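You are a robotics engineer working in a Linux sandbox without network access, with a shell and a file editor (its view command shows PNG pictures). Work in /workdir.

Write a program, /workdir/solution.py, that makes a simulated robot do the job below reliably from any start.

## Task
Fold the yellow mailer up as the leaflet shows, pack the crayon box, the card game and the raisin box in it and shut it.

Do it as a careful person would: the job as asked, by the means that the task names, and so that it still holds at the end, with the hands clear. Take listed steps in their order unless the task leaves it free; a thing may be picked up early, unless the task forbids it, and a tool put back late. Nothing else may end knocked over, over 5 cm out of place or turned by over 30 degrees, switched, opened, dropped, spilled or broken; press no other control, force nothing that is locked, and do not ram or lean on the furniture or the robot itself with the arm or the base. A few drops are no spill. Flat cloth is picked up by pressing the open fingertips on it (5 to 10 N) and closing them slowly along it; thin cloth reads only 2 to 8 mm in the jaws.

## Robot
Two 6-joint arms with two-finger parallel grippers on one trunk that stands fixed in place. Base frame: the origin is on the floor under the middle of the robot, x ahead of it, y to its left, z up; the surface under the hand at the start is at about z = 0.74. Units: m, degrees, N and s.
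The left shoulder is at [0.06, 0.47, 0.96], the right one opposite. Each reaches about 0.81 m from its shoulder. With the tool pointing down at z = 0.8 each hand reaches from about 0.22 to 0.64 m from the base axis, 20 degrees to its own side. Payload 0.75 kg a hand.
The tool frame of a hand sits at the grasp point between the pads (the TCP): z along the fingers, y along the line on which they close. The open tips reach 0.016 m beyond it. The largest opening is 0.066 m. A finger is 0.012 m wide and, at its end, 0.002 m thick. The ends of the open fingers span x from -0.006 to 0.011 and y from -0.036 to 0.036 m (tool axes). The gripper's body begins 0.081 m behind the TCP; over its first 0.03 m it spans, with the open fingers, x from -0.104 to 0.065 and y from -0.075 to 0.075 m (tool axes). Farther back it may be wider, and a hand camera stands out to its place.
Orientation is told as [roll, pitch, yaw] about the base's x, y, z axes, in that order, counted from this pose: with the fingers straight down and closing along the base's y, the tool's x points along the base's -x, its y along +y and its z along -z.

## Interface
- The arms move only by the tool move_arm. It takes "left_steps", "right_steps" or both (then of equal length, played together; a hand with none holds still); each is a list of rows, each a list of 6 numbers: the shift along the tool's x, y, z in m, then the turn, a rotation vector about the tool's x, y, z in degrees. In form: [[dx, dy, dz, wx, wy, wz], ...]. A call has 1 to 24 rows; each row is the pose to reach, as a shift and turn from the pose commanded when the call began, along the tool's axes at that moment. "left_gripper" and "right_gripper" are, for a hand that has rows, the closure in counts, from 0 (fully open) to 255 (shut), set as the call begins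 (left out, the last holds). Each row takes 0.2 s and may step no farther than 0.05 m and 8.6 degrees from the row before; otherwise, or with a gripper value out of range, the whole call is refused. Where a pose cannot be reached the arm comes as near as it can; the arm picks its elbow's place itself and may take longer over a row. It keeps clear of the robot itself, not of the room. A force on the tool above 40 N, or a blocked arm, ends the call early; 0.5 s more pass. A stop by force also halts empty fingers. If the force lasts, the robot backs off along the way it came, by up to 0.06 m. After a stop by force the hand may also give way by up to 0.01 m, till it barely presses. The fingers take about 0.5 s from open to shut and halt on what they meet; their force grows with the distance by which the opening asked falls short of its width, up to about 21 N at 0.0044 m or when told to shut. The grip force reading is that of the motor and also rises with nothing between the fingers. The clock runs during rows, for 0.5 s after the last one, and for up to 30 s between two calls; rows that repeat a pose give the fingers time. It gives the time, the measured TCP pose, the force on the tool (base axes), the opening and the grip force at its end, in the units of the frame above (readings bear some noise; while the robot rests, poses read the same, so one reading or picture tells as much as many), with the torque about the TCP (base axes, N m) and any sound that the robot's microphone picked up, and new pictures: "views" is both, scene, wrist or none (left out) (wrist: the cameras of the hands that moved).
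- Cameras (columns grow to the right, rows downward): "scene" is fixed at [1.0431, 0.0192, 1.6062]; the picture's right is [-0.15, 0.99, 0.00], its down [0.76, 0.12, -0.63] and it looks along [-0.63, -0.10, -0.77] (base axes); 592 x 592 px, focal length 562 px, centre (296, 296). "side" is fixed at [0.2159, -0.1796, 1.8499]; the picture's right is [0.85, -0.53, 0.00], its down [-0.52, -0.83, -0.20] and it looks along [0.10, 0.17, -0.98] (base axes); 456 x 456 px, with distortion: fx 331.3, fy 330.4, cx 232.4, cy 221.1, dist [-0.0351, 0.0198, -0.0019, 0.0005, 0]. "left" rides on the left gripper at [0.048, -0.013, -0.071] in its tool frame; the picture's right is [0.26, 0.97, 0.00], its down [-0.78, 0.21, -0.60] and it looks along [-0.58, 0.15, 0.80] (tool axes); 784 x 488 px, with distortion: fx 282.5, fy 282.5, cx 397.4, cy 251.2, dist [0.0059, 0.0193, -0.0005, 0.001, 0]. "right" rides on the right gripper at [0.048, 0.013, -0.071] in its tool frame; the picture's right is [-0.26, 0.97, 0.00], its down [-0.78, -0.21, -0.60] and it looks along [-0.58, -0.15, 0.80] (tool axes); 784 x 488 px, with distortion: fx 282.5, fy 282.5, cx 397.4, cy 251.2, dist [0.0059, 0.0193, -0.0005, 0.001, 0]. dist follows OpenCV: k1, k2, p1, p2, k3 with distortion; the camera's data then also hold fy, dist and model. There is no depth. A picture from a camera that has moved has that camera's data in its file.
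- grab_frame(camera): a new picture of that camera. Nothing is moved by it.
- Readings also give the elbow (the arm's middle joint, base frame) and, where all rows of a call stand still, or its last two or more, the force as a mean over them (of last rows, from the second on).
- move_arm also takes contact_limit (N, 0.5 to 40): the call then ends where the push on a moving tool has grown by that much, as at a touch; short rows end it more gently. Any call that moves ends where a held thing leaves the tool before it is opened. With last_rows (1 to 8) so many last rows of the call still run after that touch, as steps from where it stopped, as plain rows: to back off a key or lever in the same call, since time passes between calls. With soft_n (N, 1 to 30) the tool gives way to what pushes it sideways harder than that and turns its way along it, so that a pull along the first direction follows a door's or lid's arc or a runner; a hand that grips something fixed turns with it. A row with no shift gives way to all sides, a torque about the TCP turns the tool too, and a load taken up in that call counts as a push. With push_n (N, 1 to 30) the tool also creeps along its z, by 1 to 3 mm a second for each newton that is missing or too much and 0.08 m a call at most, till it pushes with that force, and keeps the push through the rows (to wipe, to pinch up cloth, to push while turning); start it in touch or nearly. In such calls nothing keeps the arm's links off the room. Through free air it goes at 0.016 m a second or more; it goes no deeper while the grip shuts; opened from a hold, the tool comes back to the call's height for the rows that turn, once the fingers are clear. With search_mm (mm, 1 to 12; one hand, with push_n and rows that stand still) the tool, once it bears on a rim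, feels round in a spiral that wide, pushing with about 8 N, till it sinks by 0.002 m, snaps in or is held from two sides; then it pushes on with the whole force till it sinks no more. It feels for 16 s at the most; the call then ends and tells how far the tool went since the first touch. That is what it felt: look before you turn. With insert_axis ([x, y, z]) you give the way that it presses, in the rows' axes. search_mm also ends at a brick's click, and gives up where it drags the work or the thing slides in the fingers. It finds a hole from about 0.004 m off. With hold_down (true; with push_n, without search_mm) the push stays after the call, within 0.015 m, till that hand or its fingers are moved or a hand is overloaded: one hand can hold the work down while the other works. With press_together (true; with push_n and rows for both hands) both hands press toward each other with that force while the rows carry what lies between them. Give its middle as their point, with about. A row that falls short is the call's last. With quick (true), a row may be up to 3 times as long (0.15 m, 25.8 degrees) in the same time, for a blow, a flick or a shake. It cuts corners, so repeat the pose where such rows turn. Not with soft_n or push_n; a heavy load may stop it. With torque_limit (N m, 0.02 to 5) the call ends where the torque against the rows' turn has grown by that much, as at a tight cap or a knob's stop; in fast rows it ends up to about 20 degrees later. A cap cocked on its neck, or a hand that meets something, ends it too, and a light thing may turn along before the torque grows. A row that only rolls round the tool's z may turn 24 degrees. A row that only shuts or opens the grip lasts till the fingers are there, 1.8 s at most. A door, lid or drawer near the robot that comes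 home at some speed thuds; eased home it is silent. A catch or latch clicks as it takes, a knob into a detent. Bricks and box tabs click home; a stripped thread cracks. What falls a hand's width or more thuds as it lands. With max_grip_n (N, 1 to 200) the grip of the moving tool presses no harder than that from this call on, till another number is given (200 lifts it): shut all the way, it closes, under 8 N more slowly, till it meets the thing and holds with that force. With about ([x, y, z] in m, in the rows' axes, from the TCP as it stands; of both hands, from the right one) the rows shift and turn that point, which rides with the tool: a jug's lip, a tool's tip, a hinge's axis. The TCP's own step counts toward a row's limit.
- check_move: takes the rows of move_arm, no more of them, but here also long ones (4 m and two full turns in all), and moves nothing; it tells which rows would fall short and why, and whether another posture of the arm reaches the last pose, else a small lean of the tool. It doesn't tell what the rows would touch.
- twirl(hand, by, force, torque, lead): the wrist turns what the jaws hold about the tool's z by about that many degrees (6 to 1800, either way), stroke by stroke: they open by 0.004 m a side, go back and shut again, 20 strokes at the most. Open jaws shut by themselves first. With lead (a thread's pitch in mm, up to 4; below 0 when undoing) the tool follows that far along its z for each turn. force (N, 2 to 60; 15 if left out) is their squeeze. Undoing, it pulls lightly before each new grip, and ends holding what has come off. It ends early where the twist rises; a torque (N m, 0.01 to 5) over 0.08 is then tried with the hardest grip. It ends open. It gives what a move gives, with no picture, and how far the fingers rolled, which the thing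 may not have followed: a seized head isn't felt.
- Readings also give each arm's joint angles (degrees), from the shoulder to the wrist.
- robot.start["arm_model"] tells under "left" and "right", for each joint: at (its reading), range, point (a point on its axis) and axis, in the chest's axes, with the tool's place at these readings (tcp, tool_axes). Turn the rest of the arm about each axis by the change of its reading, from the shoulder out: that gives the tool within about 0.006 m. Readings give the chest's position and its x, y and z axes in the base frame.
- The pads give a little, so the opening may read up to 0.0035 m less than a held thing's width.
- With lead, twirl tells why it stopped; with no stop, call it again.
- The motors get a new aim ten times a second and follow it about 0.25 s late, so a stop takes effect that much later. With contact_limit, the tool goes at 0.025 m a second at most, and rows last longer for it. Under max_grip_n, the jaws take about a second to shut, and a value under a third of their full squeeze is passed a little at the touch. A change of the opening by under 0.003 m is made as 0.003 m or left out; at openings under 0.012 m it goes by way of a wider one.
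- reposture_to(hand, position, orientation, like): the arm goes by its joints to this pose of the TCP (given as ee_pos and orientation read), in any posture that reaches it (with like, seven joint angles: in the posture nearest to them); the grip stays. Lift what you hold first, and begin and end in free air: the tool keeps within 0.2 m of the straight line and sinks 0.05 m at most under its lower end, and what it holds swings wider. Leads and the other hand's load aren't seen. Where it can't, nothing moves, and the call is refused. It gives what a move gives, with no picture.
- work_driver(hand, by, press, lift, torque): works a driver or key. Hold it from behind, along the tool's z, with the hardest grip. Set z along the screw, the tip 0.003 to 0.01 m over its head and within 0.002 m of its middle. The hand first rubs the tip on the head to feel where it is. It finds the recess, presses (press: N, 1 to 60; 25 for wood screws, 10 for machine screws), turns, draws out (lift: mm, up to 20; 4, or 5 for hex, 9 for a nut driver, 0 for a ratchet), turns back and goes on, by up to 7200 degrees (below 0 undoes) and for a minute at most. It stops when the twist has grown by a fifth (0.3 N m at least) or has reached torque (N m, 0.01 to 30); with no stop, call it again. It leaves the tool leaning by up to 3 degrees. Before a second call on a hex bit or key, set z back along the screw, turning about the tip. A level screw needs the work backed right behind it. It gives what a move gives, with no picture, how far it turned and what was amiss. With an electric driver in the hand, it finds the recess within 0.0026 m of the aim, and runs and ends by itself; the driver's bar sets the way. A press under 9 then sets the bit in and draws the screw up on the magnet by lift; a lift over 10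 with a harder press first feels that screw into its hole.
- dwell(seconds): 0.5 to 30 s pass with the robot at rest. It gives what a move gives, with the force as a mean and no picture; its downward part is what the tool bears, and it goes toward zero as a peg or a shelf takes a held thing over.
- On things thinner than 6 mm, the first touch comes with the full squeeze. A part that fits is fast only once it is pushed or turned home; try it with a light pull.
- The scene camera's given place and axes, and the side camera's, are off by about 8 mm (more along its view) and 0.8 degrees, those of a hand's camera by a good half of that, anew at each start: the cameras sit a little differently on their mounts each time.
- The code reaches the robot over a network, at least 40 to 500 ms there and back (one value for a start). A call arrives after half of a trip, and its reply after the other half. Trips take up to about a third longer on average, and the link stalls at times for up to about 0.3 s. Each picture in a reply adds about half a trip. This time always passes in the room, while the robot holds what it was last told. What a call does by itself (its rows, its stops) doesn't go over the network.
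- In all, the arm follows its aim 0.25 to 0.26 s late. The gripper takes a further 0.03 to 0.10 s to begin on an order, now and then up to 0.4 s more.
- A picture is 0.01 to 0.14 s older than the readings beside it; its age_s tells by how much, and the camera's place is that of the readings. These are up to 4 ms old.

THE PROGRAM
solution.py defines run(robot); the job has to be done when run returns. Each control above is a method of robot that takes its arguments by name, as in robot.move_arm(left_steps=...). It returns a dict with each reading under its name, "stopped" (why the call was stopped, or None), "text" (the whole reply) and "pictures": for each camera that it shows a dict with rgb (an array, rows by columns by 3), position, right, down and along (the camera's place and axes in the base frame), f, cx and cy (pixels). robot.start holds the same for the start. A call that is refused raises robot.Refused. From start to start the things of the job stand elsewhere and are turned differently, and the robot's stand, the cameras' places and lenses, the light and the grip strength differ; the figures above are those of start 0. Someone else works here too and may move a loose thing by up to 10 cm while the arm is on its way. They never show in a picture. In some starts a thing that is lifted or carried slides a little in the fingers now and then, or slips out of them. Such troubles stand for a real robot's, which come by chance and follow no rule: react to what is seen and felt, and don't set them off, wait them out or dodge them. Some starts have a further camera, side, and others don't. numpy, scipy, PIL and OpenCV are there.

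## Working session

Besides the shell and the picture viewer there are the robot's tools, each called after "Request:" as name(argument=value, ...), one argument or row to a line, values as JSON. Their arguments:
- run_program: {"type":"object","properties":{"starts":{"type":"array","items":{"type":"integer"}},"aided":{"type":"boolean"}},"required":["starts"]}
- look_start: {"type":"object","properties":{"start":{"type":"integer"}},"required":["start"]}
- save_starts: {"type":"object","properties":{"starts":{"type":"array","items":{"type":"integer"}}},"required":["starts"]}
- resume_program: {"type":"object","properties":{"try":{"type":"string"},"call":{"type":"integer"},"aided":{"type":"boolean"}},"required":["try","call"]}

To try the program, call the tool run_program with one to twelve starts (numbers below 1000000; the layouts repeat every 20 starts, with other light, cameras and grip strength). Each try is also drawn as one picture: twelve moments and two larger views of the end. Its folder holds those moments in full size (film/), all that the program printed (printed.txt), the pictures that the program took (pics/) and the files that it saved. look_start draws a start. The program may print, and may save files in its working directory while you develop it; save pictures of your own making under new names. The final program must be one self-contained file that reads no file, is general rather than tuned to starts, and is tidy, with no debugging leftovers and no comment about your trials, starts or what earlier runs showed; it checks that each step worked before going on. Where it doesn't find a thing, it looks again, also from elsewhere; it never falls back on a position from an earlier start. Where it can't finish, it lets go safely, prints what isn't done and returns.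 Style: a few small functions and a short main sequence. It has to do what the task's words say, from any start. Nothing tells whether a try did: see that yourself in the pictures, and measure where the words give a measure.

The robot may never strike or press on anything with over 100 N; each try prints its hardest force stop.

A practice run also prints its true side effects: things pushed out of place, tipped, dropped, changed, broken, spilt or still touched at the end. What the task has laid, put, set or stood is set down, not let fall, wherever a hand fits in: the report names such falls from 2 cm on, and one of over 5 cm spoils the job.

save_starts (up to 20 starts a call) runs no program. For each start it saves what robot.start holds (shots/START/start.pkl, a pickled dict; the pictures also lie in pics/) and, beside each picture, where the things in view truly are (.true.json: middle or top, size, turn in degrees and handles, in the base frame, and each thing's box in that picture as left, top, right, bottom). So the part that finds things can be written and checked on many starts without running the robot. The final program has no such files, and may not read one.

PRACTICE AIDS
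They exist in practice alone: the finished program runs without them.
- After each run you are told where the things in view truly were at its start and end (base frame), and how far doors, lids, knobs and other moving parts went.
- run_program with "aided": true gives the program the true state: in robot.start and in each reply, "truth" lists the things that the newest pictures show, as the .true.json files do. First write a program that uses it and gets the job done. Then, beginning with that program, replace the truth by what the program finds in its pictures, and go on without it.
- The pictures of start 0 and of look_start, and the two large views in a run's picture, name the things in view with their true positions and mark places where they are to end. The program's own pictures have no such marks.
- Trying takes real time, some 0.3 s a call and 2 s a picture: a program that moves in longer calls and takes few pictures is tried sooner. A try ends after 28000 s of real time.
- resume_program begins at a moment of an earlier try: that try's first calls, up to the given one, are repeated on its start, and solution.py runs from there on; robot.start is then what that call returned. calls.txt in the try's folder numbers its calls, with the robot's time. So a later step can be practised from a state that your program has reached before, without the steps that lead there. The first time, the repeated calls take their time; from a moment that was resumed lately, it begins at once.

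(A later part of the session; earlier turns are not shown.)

Request:
run_program(
  starts=[100,101,102,103,104,105,106,107,108,109,110,111],
  aided=false,
)

```text
start 100: the program ran to its end; ended at 1778 s after 701 calls; force stops 0; side effects: none; picture: runs/089_start100/film.png
truly, at the start (base frame, m): yellow mailer middle [0.373, -0.103, 0.741], turned -65.0 degrees; crayon box middle [0.285, 0.28, 0.748], turned 108.0 degrees; yellow mailer inside top [0.377, -0.101, 0.743], turned -65.0 degrees; card game middle [0.255, -0.371, 0.749], turned 83.0 degrees; raisin box middle [0.454, -0.432, 0.749], turned 100.0 degrees; yellow mailer left outer wall middle [0.318, 0.016, 0.741], turned to -0.0 degrees (shut 90.0, open 0.0); yellow mailer left front ear middle [0.243, -0.031, 0.741], turned to -0.0 degrees (shut 90.0, open 0.0); yellow mailer left wall top middle [0.303, 0.048, 0.741], turned to 0.0 degrees (shut 90.0, open 0.0); yellow mailer left inner wall middle [0.288, 0.08, 0.741], turned to 0.0 degrees (shut 90.0, open 0.0); yellow mailer left back ear middle [0.402, 0.043, 0.741], turned to 0.0 degrees (shut 90.0, open 0.0); yellow mailer front wall middle [0.293, -0.14, 0.741], turned to 0.0 degrees (shut 90.0, open 0.0); yellow mailer right inner wall middle [0.459, -0.286, 0.741], turned to 0.0 degrees (shut 90.0, open 0.0); yellow mailer back wall middle [0.454, -0.065, 0.741], turned to -0.0 degrees (shut 90.0, open 0.0); yellow mailer right wall top middle [0.444, -0.254, 0.741], turned to 0.0 degrees (shut 90.0, open 0.0); yellow mailer left lid wing middle [0.486, 0.073, 0.741], turned to 0.0 degrees (shut 90.0, open 0.0); yellow mailer right outer wall middle [0.429, -0.221, 0.741], turned to -0.0 degrees (shut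 90.0, open 0.0)
truly, at the end (base frame, m): yellow mailer right wall top middle [0.41, -0.11, 0.807], turned to 83.4 degrees (shut 90.0, open 0.0); yellow mailer left wall top middle [0.402, 0.08, 0.807], turned to 80.9 degrees (shut 90.0, open 0.0); yellow mailer right outer wall middle [0.41, -0.113, 0.774], turned to 89.6 degrees (shut 90.0, open 0.0); yellow mailer right inner wall middle [0.41, -0.106, 0.775], turned to 95.9 degrees (shut 90.0, open 0.0); yellow mailer right lid wing middle [0.411, -0.098, 0.78], turned to 98.5 degrees (shut 90.0, open 0.0); yellow mailer left outer wall middle [0.402, 0.084, 0.774], turned to 89.6 degrees (shut 90.0, open 0.0); yellow mailer left inner wall middle [0.402, 0.077, 0.776], turned to 98.4 degrees (shut 90.0, open 0.0); yellow mailer left lid wing middle [0.404, 0.071, 0.78], turned to 93.8 degrees (shut 90.0, open 0.0); yellow mailer lid middle [0.406, -0.015, 0.804], turned to 91.5 degrees (shut 90.0, open 0.0); yellow mailer front wall middle [0.349, -0.017, 0.774], turned to 89.4 degrees (shut 90.0, open 0.0); yellow mailer tuck flap middle [0.352, -0.017, 0.773], turned to 88.1 degrees (shut 90.0, open 0.0); yellow mailer back wall middle [0.462, -0.012, 0.774], turned to 90.9 degrees (shut 90.0, open 0.0)
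truly, parts that move: yellow mailer left outer wall turns from 90 (shut) to 0 (open) degrees: -0 at the start, -0 to 90.4 on the way, 89.6 at the end; yellow mailer left front ear turns from 90 (shut) to 0 (open) degrees: -0 at the start, -53.2 to 154.7 on the way, 89.5 at the end; yellow mailer left wall top turns from 90 (shut) to 0 (open) degrees: 0 at the start, -5.7 to 108.7 on the way, 80.9 at the end; yellow mailer left inner wall turns from 90 (shut) to 0 (open) degrees: 0 at the start, 0 to 109 on the way, 98.4 at the end; yellow mailer left back ear turns from 90 (shut) to 0 (open) degrees: 0 at the start, 0 to 166.5 on the way, 89.5 at the end; yellow mailer front wall turns from 90 (shut) to 0 (open) degrees: 0 at the start, 0 to 153.3 on the way, 89.4 at the end; yellow mailer right inner wall turns from 90 (shut) to 0 (open) degrees: 0 at the start, 0 to 105 on the way, 95.9 at the end; yellow mailer back wall turns from 90 (shut) to 0 (open) degrees: -0 at the start, -0 to 91.6 on the way, 90.9 at the end
The mailer is folded, packed and shut.

start 101: the program ran to its end; ended at 1823 s after 660 calls; force stops 0; side effects: none; picture: runs/089_start101/film.png
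truly, at the start (base frame, m): yellow mailer middle [0.297, -0.001, 0.741], turned -112.0 degrees; crayon box middle [0.231, 0.279, 0.748], turned 15.0 degrees; yellow mailer inside top [0.301, -0.003, 0.743], turned -112.0 degrees; card game middle [0.225, -0.329, 0.749], turned -58.0 degrees; raisin box middle [0.421, -0.37, 0.749], turned 61.0 degrees; yellow mailer left outer wall middle [0.347, 0.12, 0.741], turned to -0.0 degrees (shut 90.0, open 0.0); yellow mailer left back ear middle [0.424, 0.077, 0.741], turned to 0.0 degrees (shut 90.0, open 0.0); yellow mailer left wall top middle [0.361, 0.153, 0.741], turned to 0.0 degrees (shut 90.0, open 0.0); yellow mailer back wall middle [0.38, -0.035, 0.741], turned to -0.0 degrees (shut 90.0, open 0.0); yellow mailer left front ear middle [0.262, 0.143, 0.741], turned to -0.0 degrees (shut 90.0, open 0.0); yellow mailer left inner wall middle [0.374, 0.186, 0.741], turned to 0.0 degrees (shut 90.0, open 0.0); yellow mailer front wall middle [0.215, 0.032, 0.741], turned to 0.0 degrees (shut 90.0, open 0.0); yellow mailer left lid wing middle [0.503, 0.035, 0.741], turned to 0.0 degrees (shut 90.0, open 0.0); yellow mailer lid middle [0.461, -0.068, 0.741], turned to -0.0 degrees (shut 90.0, open 0.0); yellow mailer right lid wing middle [0.419, -0.171, 0.741], turned to 0.0 degrees (shut 90.0, open 0.0); yellow mailer right back ear middle [0.333, -0.146, 0.741], turned to 0.0 degrees (shut 90.0, open 0.0)
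truly, at the end (base frame, m): yellow mailer middle [0.413, 0.005, 0.741], turned -89.0 degrees; yellow mailer left wall top middle [0.412, 0.1, 0.807], turned to 81.1 degrees (shut 90.0, open 0.0); yellow mailer right wall top middle [0.414, -0.091, 0.807], turned to 83.0 degrees (shut 90.0, open 0.0); yellow mailer left outer wall middle [0.412, 0.103, 0.774], turned to 89.6 degrees (shut 90.0, open 0.0); yellow mailer left inner wall middle [0.412, 0.096, 0.776], turned to 98.1 degrees (shut 90.0, open 0.0); yellow mailer left lid wing middle [0.413, 0.089, 0.78], turned to 95.9 degrees (shut 90.0, open 0.0); yellow mailer right outer wall middle [0.414, -0.094, 0.774], turned to 89.6 degrees (shut 90.0, open 0.0); yellow mailer right inner wall middle [0.414, -0.087, 0.775], turned to 96.4 degrees (shut 90.0, open 0.0); yellow mailer right lid wing middle [0.415, -0.079, 0.78], turned to 98.2 degrees (shut 90.0, open 0.0); yellow mailer lid middle [0.413, 0.005, 0.804], turned to 91.5 degrees (shut 90.0, open 0.0); yellow mailer front wall middle [0.356, 0.004, 0.774], turned to 89.4 degrees (shut 90.0, open 0.0); yellow mailer tuck flap middle [0.359, 0.004, 0.773], turned to 88.1 degrees (shut 90.0, open 0.0); yellow mailer back wall middle [0.469, 0.005, 0.774], turned to 91.0 degrees (shut 90.0, open 0.0)
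truly, parts that move: yellow mailer left outer wall turns from 90 (shut) to 0 (open) degrees: -0 at the start, -0 to 90.4 on the way, 89.6 at the end; yellow mailer left back ear turns from 90 (shut) to 0 (open) degrees: 0 at the start, 0 to 164.4 on the way, 89.5 at the end; yellow mailer left wall top turns from 90 (shut) to 0 (open) degrees: 0 at the start, -6.7 to 107.1 on the way, 81.1 at the end; yellow mailer back wall turns from 90 (shut) to 0 (open) degrees: -0 at the start, -0.1 to 91.2 on the way, 91 at the end; yellow mailer left front ear turns from 90 (shut) to 0 (open) degrees: -0 at the start, -52 to 154 on the way, 89.5 at the end; yellow mailer left inner wall turns from 90 (shut) to 0 (open) degrees: 0 at the start, 0 to 107.8 on the way, 98.1 at the end; yellow mailer front wall turns from 90 (shut) to 0 (open) degrees: 0 at the start, 0 to 153 on the way, 89.4 at the end; yellow mailer left lid wing turns from 90 (shut) to 0 (open) degrees: 0 at the start, 0 to 159.9 on the way, 95.9 at the end
The mailer is folded, packed and shut.

start 102: the program ran to its end; ended at 2028 s after 653 calls; force stops 0; side effects: none; picture: runs/089_start102/film.png
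truly, at the start (base frame, m): yellow mailer middle [0.303, 0.027, 0.741], turned -87.0 degrees; crayon box middle [0.398, 0.423, 0.748], turned 151.0 degrees; yellow mailer inside top [0.307, 0.027, 0.743], turned -87.0 degrees; card game middle [0.283, -0.342, 0.749], turned 83.0 degrees; raisin box middle [0.567, -0.177, 0.749], turned -57.0 degrees; yellow mailer left outer wall middle [0.295, 0.157, 0.741], turned to -0.0 degrees (shut 90.0, open 0.0); yellow mailer left back ear middle [0.384, 0.151, 0.741], turned to 0.0 degrees (shut 90.0, open 0.0); yellow mailer left wall top middle [0.293, 0.193, 0.741], turned to 0.0 degrees (shut 90.0, open 0.0); yellow mailer left inner wall middle [0.291, 0.228, 0.741], turned to 0.0 degrees (shut 90.0, open 0.0); yellow mailer left front ear middle [0.209, 0.141, 0.741], turned to -0.0 degrees (shut 90.0, open 0.0); yellow mailer back wall middle [0.392, 0.032, 0.741], turned to -0.0 degrees (shut 90.0, open 0.0); yellow mailer left lid wing middle [0.473, 0.148, 0.741], turned to 0.0 degrees (shut 90.0, open 0.0); yellow mailer front wall middle [0.214, 0.021, 0.741], turned to 0.0 degrees (shut 90.0, open 0.0); yellow mailer right outer wall middle [0.31, -0.104, 0.741], turned to -0.0 degrees (shut 90.0, open 0.0); yellow mailer right wall top middle [0.313, -0.14, 0.741], turned to 0.0 degrees (shut 90.0, open 0.0); yellow mailer right inner wall middle [0.315, -0.175, 0.741], turned to 0.0 degrees (shut 90.0, open 0.0)
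truly, at the end (base frame, m): yellow mailer middle [0.406, -0.006, 0.741], turned -87.0 degrees; yellow mailer left wall top middle [0.401, 0.089, 0.807], turned to 81.0 degrees (shut 90.0, open 0.0); yellow mailer right wall top middle [0.411, -0.101, 0.807], turned to 83.9 degrees (shut 90.0, open 0.0); yellow mailer left outer wall middle [0.4, 0.093, 0.774], turned to 89.6 degrees (shut 90.0, open 0.0); yellow mailer left inner wall middle [0.401, 0.086, 0.776], turned to 98.3 degrees (shut 90.0, open 0.0); yellow mailer left lid wing middle [0.402, 0.079, 0.78], turned to 95.4 degrees (shut 90.0, open 0.0); yellow mailer right outer wall middle [0.411, -0.104, 0.774], turned to 89.6 degrees (shut 90.0, open 0.0); yellow mailer right lid wing middle [0.411, -0.09, 0.78], turned to 95.4 degrees (shut 90.0, open 0.0); yellow mailer right inner wall middle [0.41, -0.097, 0.775], turned to 95.4 degrees (shut 90.0, open 0.0); yellow mailer front wall middle [0.349, -0.009, 0.774], turned to 89.2 degrees (shut 90.0, open 0.0); yellow mailer lid middle [0.406, -0.006, 0.804], turned to 91.2 degrees (shut 90.0, open 0.0); yellow mailer tuck flap middle [0.352, -0.008, 0.773], turned to 88.4 degrees (shut 90.0, open 0.0); yellow mailer back wall middle [0.461, -0.003, 0.774], turned to 91.2 degrees (shut 90.0, open 0.0)
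truly, parts that move: yellow mailer left outer wall turns from 90 (shut) to 0 (open) degrees: -0 at the start, -0 to 90.4 on the way, 89.6 at the end; yellow mailer left back ear turns from 90 (shut) to 0 (open) degrees: 0 at the start, 0 to 163.8 on the way, 89.5 at the end; yellow mailer left wall top turns from 90 (shut) to 0 (open) degrees: 0 at the start, -5 to 110.7 on the way, 81 at the end; yellow mailer left inner wall turns from 90 (shut) to 0 (open) degrees: 0 at the start, 0 to 106.6 on the way, 98.3 at the end; yellow mailer left front ear turns from 90 (shut) to 0 (open) degrees: -0 at the start, -37.5 to 154.4 on the way, 89.5 at the end; yellow mailer back wall turns from 90 (shut) to 0 (open) degrees: -0 at the start, -0.1 to 91.2 on the way, 91.2 at the end; yellow mailer left lid wing turns from 90 (shut) to 0 (open) degrees: 0 at the start, 0 to 159.3 on the way, 95.4 at the end; yellow mailer front wall turns from 90 (shut) to 0 (open) degrees: 0 at the start, 0 to 149.2 on the way, 89.2 at the end
The mailer is folded, packed and shut.

start 103: the program ran to its end; ended at 1872 s after 673 calls; force stops 0; side effects: none; picture: runs/089_start103/film.png
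truly, at the start (base frame, m): yellow mailer middle [0.31, -0.009, 0.741], turned -100.0 degrees; crayon box middle [0.559, 0.247, 0.748], turned -109.0 degrees; yellow mailer inside top [0.314, -0.009, 0.743], turned -100.0 degrees; card game middle [0.413, -0.28, 0.749], turned 49.0 degrees; raisin box middle [0.525, -0.274, 0.749], turned -29.0 degrees; yellow mailer left outer wall middle [0.332, 0.121, 0.741], turned to -0.0 degrees (shut 90.0, open 0.0); yellow mailer left back ear middle [0.417, 0.095, 0.741], turned to 0.0 degrees (shut 90.0, open 0.0); yellow mailer left wall top middle [0.338, 0.156, 0.741], turned to 0.0 degrees (shut 90.0, open 0.0); yellow mailer back wall middle [0.398, -0.023, 0.741], turned to -0.0 degrees (shut 90.0, open 0.0); yellow mailer left front ear middle [0.244, 0.124, 0.741], turned to -0.0 degrees (shut 90.0, open 0.0); yellow mailer left inner wall middle [0.344, 0.191, 0.741], turned to 0.0 degrees (shut 90.0, open 0.0); yellow mailer right lid wing middle [0.466, -0.147, 0.741], turned to 0.0 degrees (shut 90.0, open 0.0); yellow mailer right back ear middle [0.377, -0.141, 0.741], turned to 0.0 degrees (shut 90.0, open 0.0); yellow mailer front wall middle [0.223, 0.006, 0.741], turned to 0.0 degrees (shut 90.0, open 0.0); yellow mailer left lid wing middle [0.503, 0.072, 0.741], turned to 0.0 degrees (shut 90.0, open 0.0); yellow mailer right inner wall middle [0.277, -0.208, 0.741], turned to 0.0 degrees (shut 90.0, open 0.0)
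truly, at the end (base frame, m): yellow mailer middle [0.413, 0.0, 0.741], turned -91.0 degrees; yellow mailer left wall top middle [0.415, 0.096, 0.807], turned to 80.7 degrees (shut 90.0, open 0.0); yellow mailer right wall top middle [0.411, -0.095, 0.807], turned to 82.3 degrees (shut 90.0, open 0.0); yellow mailer left outer wall middle [0.415, 0.099, 0.774], turned to 89.6 degrees (shut 90.0, open 0.0); yellow mailer right outer wall middle [0.411, -0.098, 0.774], turned to 89.6 degrees (shut 90.0, open 0.0); yellow mailer left lid wing middle [0.416, 0.087, 0.78], turned to 91.7 degrees (shut 90.0, open 0.0); yellow mailer left inner wall middle [0.415, 0.092, 0.776], turned to 98.6 degrees (shut 90.0, open 0.0); yellow mailer right inner wall middle [0.411, -0.091, 0.775], turned to 97.0 degrees (shut 90.0, open 0.0); yellow mailer right lid wing middle [0.413, -0.083, 0.78], turned to 98.6 degrees (shut 90.0, open 0.0); yellow mailer lid middle [0.413, 0.0, 0.804], turned to 91.3 degrees (shut 90.0, open 0.0); yellow mailer front wall middle [0.356, 0.001, 0.774], turned to 89.2 degrees (shut 90.0, open 0.0); yellow mailer tuck flap middle [0.359, 0.001, 0.773], turned to 88.3 degrees (shut 90.0, open 0.0); yellow mailer back wall middle [0.469, -0.001, 0.774], turned to 91.1 degrees (shut 90.0, open 0.0)
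truly, parts that move: yellow mailer left outer wall turns from 90 (shut) to 0 (open) degrees: -0 at the start, -0 to 90.4 on the way, 89.6 at the end; yellow mailer left back ear turns from 90 (shut) to 0 (open) degrees: 0 at the start, 0 to 163.1 on the way, 89.5 at the end; yellow mailer left wall top turns from 90 (shut) to 0 (open) degrees: 0 at the start, -2.9 to 108.3 on the way, 80.7 at the end; yellow mailer back wall turns from 90 (shut) to 0 (open) degrees: -0 at the start, -0 to 91.2 on the way, 91.1 at the end; yellow mailer left front ear turns from 90 (shut) to 0 (open) degrees: -0 at the start, -46.5 to 154.1 on the way, 89.5 at the end; yellow mailer left inner wall turns from 90 (shut) to 0 (open) degrees: 0 at the start, 0 to 107.3 on the way, 98.6 at the end; yellow mailer right lid wing turns from 90 (shut) to 0 (open) degrees: 0 at the start, -2.5 to 164.4 on the way, 98.6 at the end; yellow mailer right back ear turns from 90 (shut) to 0 (open) degrees: 0 at the start, 0 to 162.4 on the way, 89.5 at the end
clearing the crayon box away: the crayon box is not where it was
The mailer is folded, packed and shut.

start 104: the program ran to its end; ended at 1651 s after 615 calls; force stops 0; side effects: none; picture: runs/089_start104/film.png
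truly, at the start (base frame, m): yellow mailer middle [0.267, 0.053, 0.741], turned -87.0 degrees; crayon box middle [0.384, 0.382, 0.748], turned 67.0 degrees; yellow mailer inside top [0.271, 0.053, 0.743], turned -87.0 degrees; card game middle [0.338, -0.318, 0.749], turned -125.0 degrees; raisin box middle [0.435, -0.309, 0.749], turned -94.0 degrees; yellow mailer left back ear middle [0.349, 0.177, 0.741], turned to 0.0 degrees (shut 90.0, open 0.0); yellow mailer left lid wing middle [0.438, 0.172, 0.741], turned to 0.0 degrees (shut 90.0, open 0.0); yellow mailer back wall middle [0.356, 0.057, 0.741], turned to -0.0 degrees (shut 90.0, open 0.0); yellow mailer left outer wall middle [0.261, 0.184, 0.741], turned to -0.0 degrees (shut 90.0, open 0.0); yellow mailer lid middle [0.444, 0.062, 0.741], turned to -0.0 degrees (shut 90.0, open 0.0); yellow mailer left wall top middle [0.259, 0.219, 0.741], turned to 0.0 degrees (shut 90.0, open 0.0); yellow mailer right inner wall middle [0.277, -0.149, 0.741], turned to 0.0 degrees (shut 90.0, open 0.0); yellow mailer left inner wall middle [0.257, 0.255, 0.741], turned to 0.0 degrees (shut 90.0, open 0.0); yellow mailer right wall top middle [0.276, -0.114, 0.741], turned to 0.0 degrees (shut 90.0, open 0.0); yellow mailer right back ear middle [0.361, -0.063, 0.741], turned to 0.0 degrees (shut 90.0, open 0.0); yellow mailer tuck flap middle [0.527, 0.066, 0.741], turned to -0.0 degrees (shut 90.0, open 0.0)
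truly, at the end (base frame, m): yellow mailer left wall top middle [0.406, 0.096, 0.807], turned to 80.4 degrees (shut 90.0, open 0.0); yellow mailer right wall top middle [0.413, -0.094, 0.807], turned to 83.7 degrees (shut 90.0, open 0.0); yellow mailer left outer wall middle [0.406, 0.1, 0.774], turned to 89.7 degrees (shut 90.0, open 0.0); yellow mailer left inner wall middle [0.406, 0.093, 0.776], turned to 98.9 degrees (shut 90.0, open 0.0); yellow mailer left lid wing middle [0.408, 0.085, 0.78], turned to 98.2 degrees (shut 90.0, open 0.0); yellow mailer right outer wall middle [0.414, -0.097, 0.774], turned to 89.6 degrees (shut 90.0, open 0.0); yellow mailer right inner wall middle [0.413, -0.09, 0.775], turned to 95.7 degrees (shut 90.0, open 0.0); yellow mailer right lid wing middle [0.414, -0.082, 0.78], turned to 98.2 degrees (shut 90.0, open 0.0); yellow mailer lid middle [0.41, 0.001, 0.804], turned to 91.2 degrees (shut 90.0, open 0.0); yellow mailer front wall middle [0.353, -0.001, 0.774], turned to 89.2 degrees (shut 90.0, open 0.0); yellow mailer tuck flap middle [0.356, -0.001, 0.773], turned to 88.4 degrees (shut 90.0, open 0.0); yellow mailer back wall middle [0.466, 0.003, 0.774], turned to 91.2 degrees (shut 90.0, open 0.0)
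truly, parts that move: yellow mailer left back ear turns from 90 (shut) to 0 (open) degrees: 0 at the start, 0 to 164.9 on the way, 89.5 at the end; yellow mailer left lid wing turns from 90 (shut) to 0 (open) degrees: 0 at the start, 0 to 163.7 on the way, 98.2 at the end; yellow mailer back wall turns from 90 (shut) to 0 (open) degrees: -0 at the start, -0 to 91.3 on the way, 91.2 at the end; yellow mailer left outer wall turns from 90 (shut) to 0 (open) degrees: -0 at the start, -0 to 90.4 on the way, 89.7 at the end; yellow mailer lid turns from 90 (shut) to 0 (open) degrees: -0 at the start, -4.5 to 91.3 on the way, 91.2 at the end; yellow mailer left wall top turns from 90 (shut) to 0 (open) degrees: 0 at the start, -6.4 to 106.9 on the way, 80.4 at the end; yellow mailer right inner wall turns from 90 (shut) to 0 (open) degrees: 0 at the start, 0 to 110.9 on the way, 95.7 at the end; yellow mailer left inner wall turns from 90 (shut) to 0 (open) degrees: 0 at the start, 0 to 108.4 on the way, 98.9 at the end
The mailer is folded, packed and shut.

start 105: the program ran to its end; ended at 1636 s after 618 calls; force stops 0; side effects: none; picture: runs/089_start105/film.png
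truly, at the start (base frame, m): yellow mailer middle [0.306, 0.016, 0.741], turned -91.0 degrees; crayon box middle [0.295, 0.349, 0.748], turned 131.0 degrees; yellow mailer inside top [0.31, 0.016, 0.743], turned -91.0 degrees; card game middle [0.327, -0.329, 0.749], turned 75.0 degrees; raisin box middle [0.545, -0.326, 0.749], turned -33.0 degrees; yellow mailer right inner wall middle [0.301, -0.186, 0.741], turned to 0.0 degrees (shut 90.0, open 0.0); yellow mailer right wall top middle [0.302, -0.151, 0.741], turned to 0.0 degrees (shut 90.0, open 0.0); yellow mailer right back ear middle [0.391, -0.106, 0.741], turned to 0.0 degrees (shut 90.0, open 0.0); yellow mailer right outer wall middle [0.303, -0.115, 0.741], turned to -0.0 degrees (shut 90.0, open 0.0); yellow mailer right lid wing middle [0.48, -0.099, 0.741], turned to 0.0 degrees (shut 90.0, open 0.0); yellow mailer right front ear middle [0.216, -0.103, 0.741], turned to -0.0 degrees (shut 90.0, open 0.0); yellow mailer front wall middle [0.217, 0.017, 0.741], turned to 0.0 degrees (shut 90.0, open 0.0); yellow mailer left outer wall middle [0.308, 0.147, 0.741], turned to -0.0 degrees (shut 90.0, open 0.0); yellow mailer left front ear middle [0.22, 0.137, 0.741], turned to -0.0 degrees (shut 90.0, open 0.0); yellow mailer back wall middle [0.395, 0.014, 0.741], turned to -0.0 degrees (shut 90.0, open 0.0); yellow mailer left wall top middle [0.309, 0.183, 0.741], turned to 0.0 degrees (shut 90.0, open 0.0)
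truly, at the end (base frame, m): yellow mailer middle [0.419, 0.003, 0.741], turned -89.0 degrees; yellow mailer left wall top middle [0.418, 0.098, 0.807], turned to 80.6 degrees (shut 90.0, open 0.0); yellow mailer right wall top middle [0.421, -0.092, 0.807], turned to 83.6 degrees (shut 90.0, open 0.0); yellow mailer left outer wall middle [0.418, 0.102, 0.774], turned to 89.6 degrees (shut 90.0, open 0.0); yellow mailer left inner wall middle [0.418, 0.095, 0.776], turned to 98.7 degrees (shut 90.0, open 0.0); yellow mailer right outer wall middle [0.421, -0.095, 0.774], turned to 89.6 degrees (shut 90.0, open 0.0); yellow mailer right inner wall middle [0.421, -0.088, 0.775], turned to 95.7 degrees (shut 90.0, open 0.0); yellow mailer right lid wing middle [0.422, -0.081, 0.78], turned to 97.3 degrees (shut 90.0, open 0.0); yellow mailer lid middle [0.42, 0.003, 0.804], turned to 91.3 degrees (shut 90.0, open 0.0); yellow mailer front wall middle [0.362, 0.002, 0.774], turned to 89.2 degrees (shut 90.0, open 0.0); yellow mailer back wall middle [0.475, 0.004, 0.774], turned to 91.1 degrees (shut 90.0, open 0.0)
truly, parts that move: yellow mailer right inner wall turns from 90 (shut) to 0 (open) degrees: 0 at the start, 0 to 111.4 on the way, 95.7 at the end; yellow mailer right wall top turns from 90 (shut) to 0 (open) degrees: 0 at the start, -4.8 to 104.7 on the way, 83.6 at the end; yellow mailer right back ear turns from 90 (shut) to 0 (open) degrees: 0 at the start, 0 to 163.2 on the way, 89.5 at the end; yellow mailer right outer wall turns from 90 (shut) to 0 (open) degrees: -0 at the start, -0.6 to 90.4 on the way, 89.6 at the end; yellow mailer right lid wing turns from 90 (shut) to 0 (open) degrees: 0 at the start, -1.2 to 162.3 on the way, 97.3 at the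 end; yellow mailer right front ear turns from 90 (shut) to 0 (open) degrees: -0 at the start, -49.9 to 155.5 on the way, 89.5 at the end; yellow mailer front wall turns from 90 (shut) to 0 (open) degrees: 0 at the start, 0 to 152.4 on the way, 89.2 at the end; yellow mailer left outer wall turns from 90 (shut) to 0 (open) degrees: -0 at the start, -0 to 90.4 on the way, 89.6 at the end
The mailer is folded, packed and shut.

start 106: the program ran to its end; ended at 1638 s after 624 calls; force stops 0; side effects: none; picture: runs/089_start106/film.png
truly, at the start (base frame, m): yellow mailer middle [0.338, -0.107, 0.741], turned -76.0 degrees; crayon box middle [0.606, 0.119, 0.748], turned 8.0 degrees; yellow mailer inside top [0.342, -0.107, 0.743], turned -76.0 degrees; card game middle [0.588, -0.311, 0.749], turned 124.0 degrees; raisin box middle [0.496, -0.445, 0.749], turned -109.0 degrees; yellow mailer left wall top middle [0.298, 0.055, 0.741], turned to 0.0 degrees (shut 90.0, open 0.0); yellow mailer left outer wall middle [0.307, 0.02, 0.741], turned to -0.0 degrees (shut 90.0, open 0.0); yellow mailer left back ear middle [0.395, 0.03, 0.741], turned to 0.0 degrees (shut 90.0, open 0.0); yellow mailer left inner wall middle [0.29, 0.089, 0.741], turned to 0.0 degrees (shut 90.0, open 0.0); yellow mailer left lid wing middle [0.483, 0.042, 0.741], turned to 0.0 degrees (shut 90.0, open 0.0); yellow mailer left front ear middle [0.225, -0.012, 0.741], turned to -0.0 degrees (shut 90.0, open 0.0); yellow mailer back wall middle [0.425, -0.086, 0.741], turned to -0.0 degrees (shut 90.0, open 0.0); yellow mailer right inner wall middle [0.386, -0.304, 0.741], turned to 0.0 degrees (shut 90.0, open 0.0); yellow mailer right wall top middle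 [0.378, -0.27, 0.741], turned to 0.0 degrees (shut 90.0, open 0.0); yellow mailer lid middle [0.51, -0.065, 0.741], turned to -0.0 degrees (shut 90.0, open 0.0); yellow mailer front wall middle [0.252, -0.129, 0.741], turned to -0.0 degrees (shut 90.0, open 0.0)
truly, at the end (base frame, m): yellow mailer right wall top middle [0.401, -0.101, 0.807], turned to 83.1 degrees (shut 90.0, open 0.0); yellow mailer left wall top middle [0.405, 0.089, 0.807], turned to 81.0 degrees (shut 90.0, open 0.0); yellow mailer right outer wall middle [0.401, -0.104, 0.774], turned to 89.6 degrees (shut 90.0, open 0.0); yellow mailer right inner wall middle [0.401, -0.097, 0.775], turned to 96.3 degrees (shut 90.0, open 0.0); yellow mailer right lid wing middle [0.403, -0.09, 0.78], turned to 96.9 degrees (shut 90.0, open 0.0); yellow mailer left outer wall middle [0.405, 0.093, 0.774], turned to 89.6 degrees (shut 90.0, open 0.0); yellow mailer left inner wall middle [0.405, 0.086, 0.776], turned to 98.3 degrees (shut 90.0, open 0.0); yellow mailer left lid wing middle [0.406, 0.079, 0.78], turned to 95.9 degrees (shut 90.0, open 0.0); yellow mailer lid middle [0.403, -0.006, 0.804], turned to 91.3 degrees (shut 90.0, open 0.0); yellow mailer front wall middle [0.346, -0.005, 0.774], turned to 89.3 degrees (shut 90.0, open 0.0); yellow mailer tuck flap middle [0.349, -0.005, 0.773], turned to 88.3 degrees (shut 90.0, open 0.0); yellow mailer back wall middle [0.459, -0.007, 0.774], turned to 91.1 degrees (shut 90.0, open 0.0)
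truly, parts that move: yellow mailer left wall top turns from 90 (shut) to 0 (open) degrees: 0 at the start, -6.8 to 105.2 on the way, 81 at the end; yellow mailer left outer wall turns from 90 (shut) to 0 (open) degrees: -0 at the start, -0 to 90.4 on the way, 89.6 at the end; yellow mailer left back ear turns from 90 (shut) to 0 (open) degrees: 0 at the start, 0 to 160.4 on the way, 89.5 at the end; yellow mailer left inner wall turns from 90 (shut) to 0 (open) degrees: 0 at the start, 0 to 107.4 on the way, 98.3 at the end; yellow mailer left lid wing turns from 90 (shut) to 0 (open) degrees: 0 at the start, 0 to 160.1 on the way, 95.9 at the end; yellow mailer left front ear turns from 90 (shut) to 0 (open) degrees: -0 at the start, -51.8 to 154.1 on the way, 89.5 at the end; yellow mailer back wall turns from 90 (shut) to 0 (open) degrees: -0 at the start, -0.1 to 91.2 on the way, 91.1 at the end; yellow mailer right inner wall turns from 90 (shut) to 0 (open) degrees: 0 at the start, 0 to 110.9 on the way, 96.3 at the end
The mailer is folded, packed and shut.

start 107: the program ran to its end; ended at 1866 s after 640 calls; force stops 0; side effects: none; picture: runs/089_start107/film.png
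truly, at the start (base frame, m): yellow mailer middle [0.323, -0.015, 0.741], turned -64.0 degrees; crayon box middle [0.55, 0.311, 0.748], turned -83.0 degrees; yellow mailer inside top [0.326, -0.013, 0.743], turned -64.0 degrees; card game middle [0.479, -0.306, 0.749], turned -117.0 degrees; raisin box middle [0.337, -0.317, 0.749], turned 166.0 degrees; yellow mailer right inner wall middle [0.41, -0.197, 0.741], turned to 0.0 degrees (shut 90.0, open 0.0); yellow mailer right wall top middle [0.395, -0.165, 0.741], turned to 0.0 degrees (shut 90.0, open 0.0); yellow mailer right front ear middle [0.296, -0.161, 0.741], turned to -0.0 degrees (shut 90.0, open 0.0); yellow mailer right outer wall middle [0.38, -0.133, 0.741], turned to -0.0 degrees (shut 90.0, open 0.0); yellow mailer left back ear middle [0.35, 0.131, 0.741], turned to 0.0 degrees (shut 90.0, open 0.0); yellow mailer left outer wall middle [0.266, 0.103, 0.741], turned to -0.0 degrees (shut 90.0, open 0.0); yellow mailer right back ear middle [0.454, -0.085, 0.741], turned to 0.0 degrees (shut 90.0, open 0.0); yellow mailer left wall top middle [0.25, 0.135, 0.741], turned to 0.0 degrees (shut 90.0, open 0.0); yellow mailer left inner wall middle [0.235, 0.167, 0.741], turned to 0.0 degrees (shut 90.0, open 0.0); yellow mailer left lid wing middle [0.434, 0.162, 0.741], turned to 0.0 degrees (shut 90.0, open 0.0); yellow mailer front wall middle [0.243, -0.054, 0.741], turned to 0.0 degrees (shut 90.0, open 0.0)
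truly, at the end (base frame, m): yellow mailer middle [0.397, -0.005, 0.741], turned -91.0 degrees; yellow mailer right wall top middle [0.396, -0.1, 0.807], turned to 82.5 degrees (shut 90.0, open 0.0); yellow mailer left wall top middle [0.399, 0.09, 0.807], turned to 81.0 degrees (shut 90.0, open 0.0); yellow mailer right outer wall middle [0.396, -0.104, 0.774], turned to 89.6 degrees (shut 90.0, open 0.0); yellow mailer right inner wall middle [0.396, -0.096, 0.775], turned to 96.8 degrees (shut 90.0, open 0.0); yellow mailer right lid wing middle [0.397, -0.089, 0.78], turned to 97.8 degrees (shut 90.0, open 0.0); yellow mailer left outer wall middle [0.399, 0.093, 0.774], turned to 89.6 degrees (shut 90.0, open 0.0); yellow mailer left inner wall middle [0.399, 0.086, 0.776], turned to 98.3 degrees (shut 90.0, open 0.0); yellow mailer left lid wing middle [0.4, 0.078, 0.781], turned to 100.0 degrees (shut 90.0, open 0.0); yellow mailer lid middle [0.398, -0.005, 0.804], turned to 91.2 degrees (shut 90.0, open 0.0); yellow mailer front wall middle [0.34, -0.004, 0.774], turned to 89.2 degrees (shut 90.0, open 0.0); yellow mailer tuck flap middle [0.343, -0.004, 0.773], turned to 88.4 degrees (shut 90.0, open 0.0); yellow mailer back wall middle [0.453, -0.006, 0.774], turned to 91.2 degrees (shut 90.0, open 0.0)
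truly, parts that move: yellow mailer right inner wall turns from 90 (shut) to 0 (open) degrees: 0 at the start, 0 to 108.9 on the way, 96.8 at the end; yellow mailer right wall top turns from 90 (shut) to 0 (open) degrees: 0 at the start, -4.1 to 108.1 on the way, 82.5 at the end; yellow mailer right front ear turns from 90 (shut) to 0 (open) degrees: -0 at the start, -59.9 to 155.1 on the way, 89.5 at the end; yellow mailer right outer wall turns from 90 (shut) to 0 (open) degrees: -0 at the start, -0.8 to 90.4 on the way, 89.6 at the end; yellow mailer left back ear turns from 90 (shut) to 0 (open) degrees: 0 at the start, 0 to 166.6 on the way, 89.5 at the end; yellow mailer left outer wall turns from 90 (shut) to 0 (open) degrees: -0 at the start, -0 to 90.4 on the way, 89.6 at the end; yellow mailer right back ear turns from 90 (shut) to 0 (open) degrees: 0 at the start, 0 to 165.3 on the way, 89.5 at the end; yellow mailer left wall top turns from 90 (shut) to 0 (open) degrees: 0 at the start, -3.6 to 109.1 on the way, 81 at the end
packing the raisin box: stopped in row 3 (right hand): the held thing left the tool; the commanded pose is now the measured one
The mailer is folded, packed and shut.

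start 108: the program ran to its end; ended at 1660 s after 651 calls; force stops 0; side effects: none; picture: runs/089_start108/film.png
truly, at the start (base frame, m): yellow mailer middle [0.323, -0.035, 0.741], turned -111.0 degrees; crayon box middle [0.41, 0.299, 0.748], turned -139.0 degrees; yellow mailer inside top [0.327, -0.036, 0.743], turned -111.0 degrees; card game middle [0.43, -0.316, 0.749], turned -33.0 degrees; raisin box middle [0.517, -0.446, 0.749], turned -147.0 degrees; yellow mailer left outer wall middle [0.371, 0.088, 0.741], turned to -0.0 degrees (shut 90.0, open 0.0); yellow mailer left wall top middle [0.383, 0.121, 0.741], turned to 0.0 degrees (shut 90.0, open 0.0); yellow mailer left front ear middle [0.285, 0.109, 0.741], turned to -0.0 degrees (shut 90.0, open 0.0); yellow mailer left back ear middle [0.448, 0.046, 0.741], turned to 0.0 degrees (shut 90.0, open 0.0); yellow mailer left inner wall middle [0.396, 0.154, 0.741], turned to 0.0 degrees (shut 90.0, open 0.0); yellow mailer front wall middle [0.241, -0.003, 0.741], turned to 0.0 degrees (shut 90.0, open 0.0); yellow mailer back wall middle [0.407, -0.067, 0.741], turned to -0.0 degrees (shut 90.0, open 0.0); yellow mailer right back ear middle [0.362, -0.178, 0.741], turned to 0.0 degrees (shut 90.0, open 0.0); yellow mailer right lid wing middle [0.448, -0.202, 0.741], turned to 0.0 degrees (shut 90.0, open 0.0); yellow mailer right inner wall middle [0.251, -0.223, 0.741], turned to 0.0 degrees (shut 90.0, open 0.0); yellow mailer left lid wing middle [0.528, 0.006, 0.741], turned to 0.0 degrees (shut 90.0, open 0.0)
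truly, at the end (base frame, m): yellow mailer middle [0.422, 0.003, 0.741], turned -89.0 degrees; yellow mailer left wall top middle [0.419, 0.098, 0.807], turned to 81.2 degrees (shut 90.0, open 0.0); yellow mailer right wall top middle [0.424, -0.092, 0.807], turned to 82.7 degrees (shut 90.0, open 0.0); yellow mailer left outer wall middle [0.419, 0.102, 0.774], turned to 89.6 degrees (shut 90.0, open 0.0); yellow mailer left inner wall middle [0.42, 0.094, 0.776], turned to 98.1 degrees (shut 90.0, open 0.0); yellow mailer left lid wing middle [0.421, 0.088, 0.78], turned to 95.2 degrees (shut 90.0, open 0.0); yellow mailer right outer wall middle [0.424, -0.095, 0.774], turned to 89.6 degrees (shut 90.0, open 0.0); yellow mailer right inner wall middle [0.424, -0.088, 0.775], turned to 96.6 degrees (shut 90.0, open 0.0); yellow mailer right lid wing middle [0.425, -0.08, 0.78], turned to 99.3 degrees (shut 90.0, open 0.0); yellow mailer lid middle [0.422, 0.003, 0.804], turned to 91.5 degrees (shut 90.0, open 0.0); yellow mailer front wall middle [0.365, 0.002, 0.774], turned to 89.4 degrees (shut 90.0, open 0.0); yellow mailer tuck flap middle [0.368, 0.002, 0.773], turned to 88.1 degrees (shut 90.0, open 0.0); yellow mailer back wall middle [0.478, 0.004, 0.774], turned to 90.9 degrees (shut 90.0, open 0.0)
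truly, parts that move: yellow mailer left outer wall turns from 90 (shut) to 0 (open) degrees: -0 at the start, -0 to 90.4 on the way, 89.6 at the end; yellow mailer left wall top turns from 90 (shut) to 0 (open) degrees: 0 at the start, -5.2 to 103.2 on the way, 81.2 at the end; yellow mailer left front ear turns from 90 (shut) to 0 (open) degrees: -0 at the start, -56.1 to 154.3 on the way, 89.5 at the end; yellow mailer left back ear turns from 90 (shut) to 0 (open) degrees: 0 at the start, 0 to 161.8 on the way, 89.5 at the end; yellow mailer left inner wall turns from 90 (shut) to 0 (open) degrees: 0 at the start, 0 to 110 on the way, 98.1 at the end; yellow mailer front wall turns from 90 (shut) to 0 (open) degrees: 0 at the start, 0 to 154.2 on the way, 89.4 at the end; yellow mailer back wall turns from 90 (shut) to 0 (open) degrees: -0 at the start, -0 to 91.2 on the way, 90.9 at the end; yellow mailer right back ear turns from 90 (shut) to 0 (open) degrees: 0 at the start, 0 to 165.4 on the way, 89.5 at the end
The mailer is folded, packed and shut.

start 109: the program ran to its end; ended at 1655 s after 648 calls; force stops 0; side effects: none; picture: runs/089_start109/film.png
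truly, at the start (base frame, m): yellow mailer middle [0.267, 0.078, 0.741], turned -91.0 degrees; crayon box middle [0.246, 0.414, 0.748], turned -144.0 degrees; yellow mailer inside top [0.271, 0.078, 0.743], turned -91.0 degrees; card game middle [0.313, -0.228, 0.749], turned -21.0 degrees; raisin box middle [0.448, -0.166, 0.749], turned 113.0 degrees; yellow mailer left back ear middle [0.356, 0.197, 0.741], turned to 0.0 degrees (shut 90.0, open 0.0); yellow mailer right outer wall middle [0.265, -0.053, 0.741], turned to -0.0 degrees (shut 90.0, open 0.0); yellow mailer right wall top middle [0.265, -0.089, 0.741], turned to 0.0 degrees (shut 90.0, open 0.0); yellow mailer left lid wing middle [0.445, 0.187, 0.741], turned to 0.0 degrees (shut 90.0, open 0.0); yellow mailer right inner wall middle [0.264, -0.124, 0.741], turned to 0.0 degrees (shut 90.0, open 0.0); yellow mailer right back ear middle [0.353, -0.043, 0.741], turned to 0.0 degrees (shut 90.0, open 0.0); yellow mailer left inner wall middle [0.269, 0.28, 0.741], turned to 0.0 degrees (shut 90.0, open 0.0); yellow mailer left wall top middle [0.269, 0.245, 0.741], turned to 0.0 degrees (shut 90.0, open 0.0); yellow mailer left outer wall middle [0.269, 0.209, 0.741], turned to -0.0 degrees (shut 90.0, open 0.0); yellow mailer right front ear middle [0.178, -0.041, 0.741], turned to -0.0 degrees (shut 90.0, open 0.0); yellow mailer back wall middle [0.356, 0.077, 0.741], turned to -0.0 degrees (shut 90.0, open 0.0)
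truly, at the end (base frame, m): yellow mailer middle [0.405, 0.007, 0.741], turned -88.0 degrees; yellow mailer left wall top middle [0.402, 0.102, 0.807], turned to 81.0 degrees (shut 90.0, open 0.0); yellow mailer right wall top middle [0.408, -0.088, 0.807], turned to 83.2 degrees (shut 90.0, open 0.0); yellow mailer left outer wall middle [0.402, 0.105, 0.774], turned to 89.6 degrees (shut 90.0, open 0.0); yellow mailer left inner wall middle [0.402, 0.098, 0.776], turned to 98.3 degrees (shut 90.0, open 0.0); yellow mailer left lid wing middle [0.403, 0.092, 0.78], turned to 95.7 degrees (shut 90.0, open 0.0); yellow mailer right outer wall middle [0.408, -0.092, 0.774], turned to 89.6 degrees (shut 90.0, open 0.0); yellow mailer right inner wall middle [0.408, -0.084, 0.775], turned to 96.1 degrees (shut 90.0, open 0.0); yellow mailer right lid wing middle [0.409, -0.077, 0.78], turned to 97.1 degrees (shut 90.0, open 0.0); yellow mailer lid middle [0.405, 0.007, 0.804], turned to 91.2 degrees (shut 90.0, open 0.0); yellow mailer front wall middle [0.348, 0.005, 0.774], turned to 89.2 degrees (shut 90.0, open 0.0); yellow mailer tuck flap middle [0.351, 0.005, 0.773], turned to 88.4 degrees (shut 90.0, open 0.0); yellow mailer back wall middle [0.461, 0.009, 0.774], turned to 91.2 degrees (shut 90.0, open 0.0)
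truly, parts that move: yellow mailer left back ear turns from 90 (shut) to 0 (open) degrees: 0 at the start, 0 to 162.2 on the way, 89.5 at the end; yellow mailer right outer wall turns from 90 (shut) to 0 (open) degrees: -0 at the start, -0.2 to 90.4 on the way, 89.6 at the end; yellow mailer right wall top turns from 90 (shut) to 0 (open) degrees: 0 at the start, -3.2 to 112 on the way, 83.2 at the end; yellow mailer left lid wing turns from 90 (shut) to 0 (open) degrees: 0 at the start, 0 to 159.6 on the way, 95.7 at the end; yellow mailer right inner wall turns from 90 (shut) to 0 (open) degrees: 0 at the start, 0 to 108.2 on the way, 96.1 at the end; yellow mailer right back ear turns from 90 (shut) to 0 (open) degrees: 0 at the start, 0 to 159.2 on the way, 89.5 at the end; yellow mailer left inner wall turns from 90 (shut) to 0 (open) degrees: 0 at the start, -0.2 to 106.8 on the way, 98.3 at the end; yellow mailer left wall top turns from 90 (shut) to 0 (open) degrees: 0 at the start, -1.1 to 113.9 on the way, 81 at the end
The mailer is folded, packed and shut.

start 110: the program ran to its end; ended at 1665 s after 634 calls; force stops 0; side effects: none; picture: runs/089_start110/film.png
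truly, at the start (base frame, m): yellow mailer middle [0.251, -0.051, 0.741], turned -72.0 degrees; crayon box middle [0.493, 0.281, 0.748], turned 102.0 degrees; yellow mailer inside top [0.255, -0.05, 0.743], turned -72.0 degrees; card game middle [0.475, -0.212, 0.749], turned -38.0 degrees; raisin box middle [0.387, -0.406, 0.749], turned -136.0 degrees; yellow mailer right inner wall middle [0.313, -0.243, 0.741], turned to 0.0 degrees (shut 90.0, open 0.0); yellow mailer right wall top middle [0.302, -0.21, 0.741], turned to 0.0 degrees (shut 90.0, open 0.0); yellow mailer right back ear middle [0.371, -0.138, 0.741], turned to 0.0 degrees (shut 90.0, open 0.0); yellow mailer right outer wall middle [0.291, -0.176, 0.741], turned to -0.0 degrees (shut 90.0, open 0.0); yellow mailer right lid wing middle [0.453, -0.102, 0.741], turned to 0.0 degrees (shut 90.0, open 0.0); yellow mailer right front ear middle [0.204, -0.192, 0.741], turned to -0.0 degrees (shut 90.0, open 0.0); yellow mailer left back ear middle [0.298, 0.09, 0.741], turned to 0.0 degrees (shut 90.0, open 0.0); yellow mailer left outer wall middle [0.211, 0.074, 0.741], turned to -0.0 degrees (shut 90.0, open 0.0); yellow mailer back wall middle [0.336, -0.023, 0.741], turned to -0.0 degrees (shut 90.0, open 0.0); yellow mailer left wall top middle [0.2, 0.108, 0.741], turned to 0.0 degrees (shut 90.0, open 0.0); yellow mailer left lid wing middle [0.385, 0.109, 0.741], turned to 0.0 degrees (shut 90.0, open 0.0)
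truly, at the end (base frame, m): yellow mailer middle [0.417, 0.008, 0.741], turned -89.0 degrees; yellow mailer left wall top middle [0.415, 0.103, 0.807], turned to 80.4 degrees (shut 90.0, open 0.0); yellow mailer right wall top middle [0.419, -0.087, 0.807], turned to 84.1 degrees (shut 90.0, open 0.0); yellow mailer left outer wall middle [0.415, 0.107, 0.774], turned to 89.7 degrees (shut 90.0, open 0.0); yellow mailer left inner wall middle [0.415, 0.1, 0.776], turned to 98.9 degrees (shut 90.0, open 0.0); yellow mailer right outer wall middle [0.419, -0.09, 0.774], turned to 89.6 degrees (shut 90.0, open 0.0); yellow mailer left lid wing middle [0.417, 0.092, 0.78], turned to 97.3 degrees (shut 90.0, open 0.0); yellow mailer right inner wall middle [0.419, -0.083, 0.775], turned to 95.3 degrees (shut 90.0, open 0.0); yellow mailer right lid wing middle [0.42, -0.076, 0.78], turned to 96.8 degrees (shut 90.0, open 0.0); yellow mailer lid middle [0.418, 0.008, 0.804], turned to 91.4 degrees (shut 90.0, open 0.0); yellow mailer front wall middle [0.36, 0.007, 0.774], turned to 89.4 degrees (shut 90.0, open 0.0); yellow mailer back wall middle [0.473, 0.009, 0.774], turned to 91.0 degrees (shut 90.0, open 0.0)
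truly, parts that move: yellow mailer right inner wall turns from 90 (shut) to 0 (open) degrees: 0 at the start, 0 to 110.5 on the way, 95.3 at the end; yellow mailer right wall top turns from 90 (shut) to 0 (open) degrees: 0 at the start, -5.3 to 107.1 on the way, 84.1 at the end; yellow mailer right back ear turns from 90 (shut) to 0 (open) degrees: 0 at the start, 0 to 164.2 on the way, 89.5 at the end; yellow mailer right outer wall turns from 90 (shut) to 0 (open) degrees: -0 at the start, -0.1 to 90.4 on the way, 89.6 at the end; yellow mailer right lid wing turns from 90 (shut) to 0 (open) degrees: 0 at the start, 0 to 161.4 on the way, 96.8 at the end; yellow mailer right front ear turns from 90 (shut) to 0 (open) degrees: -0 at the start, -52.8 to 155.6 on the way, 89.5 at the end; yellow mailer left back ear turns from 90 (shut) to 0 (open) degrees: 0 at the start, 0 to 162.4 on the way, 89.5 at the end; yellow mailer left outer wall turns from 90 (shut) to 0 (open) degrees: -0 at the start, -0 to 90.4 on the way, 89.7 at the end
The mailer is folded, packed and shut.

start 111: the program ran to its end; ended at 1902 s after 648 calls; force stops 0; side effects: none; picture: runs/089_start111/film.png
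truly, at the start (base frame, m): yellow mailer middle [0.254, -0.016, 0.741], turned -112.0 degrees; crayon box middle [0.417, 0.402, 0.748], turned 21.0 degrees; yellow mailer inside top [0.258, -0.017, 0.743], turned -112.0 degrees; card game middle [0.294, -0.364, 0.749], turned -20.0 degrees; raisin box middle [0.453, -0.304, 0.749], turned 40.0 degrees; yellow mailer left back ear middle [0.38, 0.064, 0.741], turned to 0.0 degrees (shut 90.0, open 0.0); yellow mailer left inner wall middle [0.328, 0.172, 0.741], turned to 0.0 degrees (shut 90.0, open 0.0); yellow mailer left wall top middle [0.315, 0.139, 0.741], turned to 0.0 degrees (shut 90.0, open 0.0); yellow mailer left outer wall middle [0.302, 0.106, 0.741], turned to -0.0 degrees (shut 90.0, open 0.0); yellow mailer left lid wing middle [0.459, 0.022, 0.741], turned to 0.0 degrees (shut 90.0, open 0.0); yellow mailer left front ear middle [0.217, 0.128, 0.741], turned to -0.0 degrees (shut 90.0, open 0.0); yellow mailer back wall middle [0.337, -0.049, 0.741], turned to -0.0 degrees (shut 90.0, open 0.0); yellow mailer right back ear middle [0.291, -0.16, 0.741], turned to 0.0 degrees (shut 90.0, open 0.0); yellow mailer right lid wing middle [0.377, -0.184, 0.741], turned to 0.0 degrees (shut 90.0, open 0.0); yellow mailer lid middle [0.418, -0.081, 0.741], turned to -0.0 degrees (shut 90.0, open 0.0); yellow mailer right outer wall middle [0.206, -0.137, 0.741], turned to -0.0 degrees (shut 90.0, open 0.0)
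truly, at the end (base frame, m): yellow mailer middle [0.421, 0.004, 0.741], turned -91.0 degrees; yellow mailer right wall top middle [0.419, -0.091, 0.807], turned to 83.8 degrees (shut 90.0, open 0.0); yellow mailer left wall top middle [0.423, 0.099, 0.807], turned to 81.2 degrees (shut 90.0, open 0.0); yellow mailer right outer wall middle [0.419, -0.095, 0.774], turned to 89.6 degrees (shut 90.0, open 0.0); yellow mailer left outer wall middle [0.423, 0.102, 0.774], turned to 89.6 degrees (shut 90.0, open 0.0); yellow mailer right inner wall middle [0.419, -0.087, 0.775], turned to 95.5 degrees (shut 90.0, open 0.0); yellow mailer right lid wing middle [0.421, -0.081, 0.78], turned to 95.8 degrees (shut 90.0, open 0.0); yellow mailer left inner wall middle [0.423, 0.095, 0.776], turned to 98.1 degrees (shut 90.0, open 0.0); yellow mailer left lid wing middle [0.424, 0.087, 0.781], turned to 100.4 degrees (shut 90.0, open 0.0); yellow mailer lid middle [0.422, 0.004, 0.804], turned to 91.3 degrees (shut 90.0, open 0.0); yellow mailer front wall middle [0.364, 0.005, 0.774], turned to 89.2 degrees (shut 90.0, open 0.0); yellow mailer tuck flap middle [0.367, 0.005, 0.773], turned to 88.3 degrees (shut 90.0, open 0.0); yellow mailer back wall middle [0.477, 0.003, 0.774], turned to 91.1 degrees (shut 90.0, open 0.0)
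truly, parts that move: yellow mailer left back ear turns from 90 (shut) to 0 (open) degrees: 0 at the start, 0 to 163.2 on the way, 89.5 at the end; yellow mailer left inner wall turns from 90 (shut) to 0 (open) degrees: 0 at the start, 0 to 109.3 on the way, 98.1 at the end; yellow mailer left wall top turns from 90 (shut) to 0 (open) degrees: 0 at the start, -7.1 to 107 on the way, 81.2 at the end; yellow mailer left outer wall turns from 90 (shut) to 0 (open) degrees: -0 at the start, -0 to 90.4 on the way, 89.6 at the end; yellow mailer left lid wing turns from 90 (shut) to 0 (open) degrees: 0 at the start, 0 to 167.3 on the way, 100.4 at the end; yellow mailer left front ear turns from 90 (shut) to 0 (open) degrees: -0 at the start, -53.5 to 153.9 on the way, 89.5 at the end; yellow mailer back wall turns from 90 (shut) to 0 (open) degrees: -0 at the start, -0.1 to 91.4 on the way, 91.1 at the end; yellow mailer right back ear turns from 90 (shut) to 0 (open) degrees: 0 at the start, 0 to 168.3 on the way, 89.5 at the end
packing the card game: the card game is not in the fingers
The mailer is folded, packed and shut.
```

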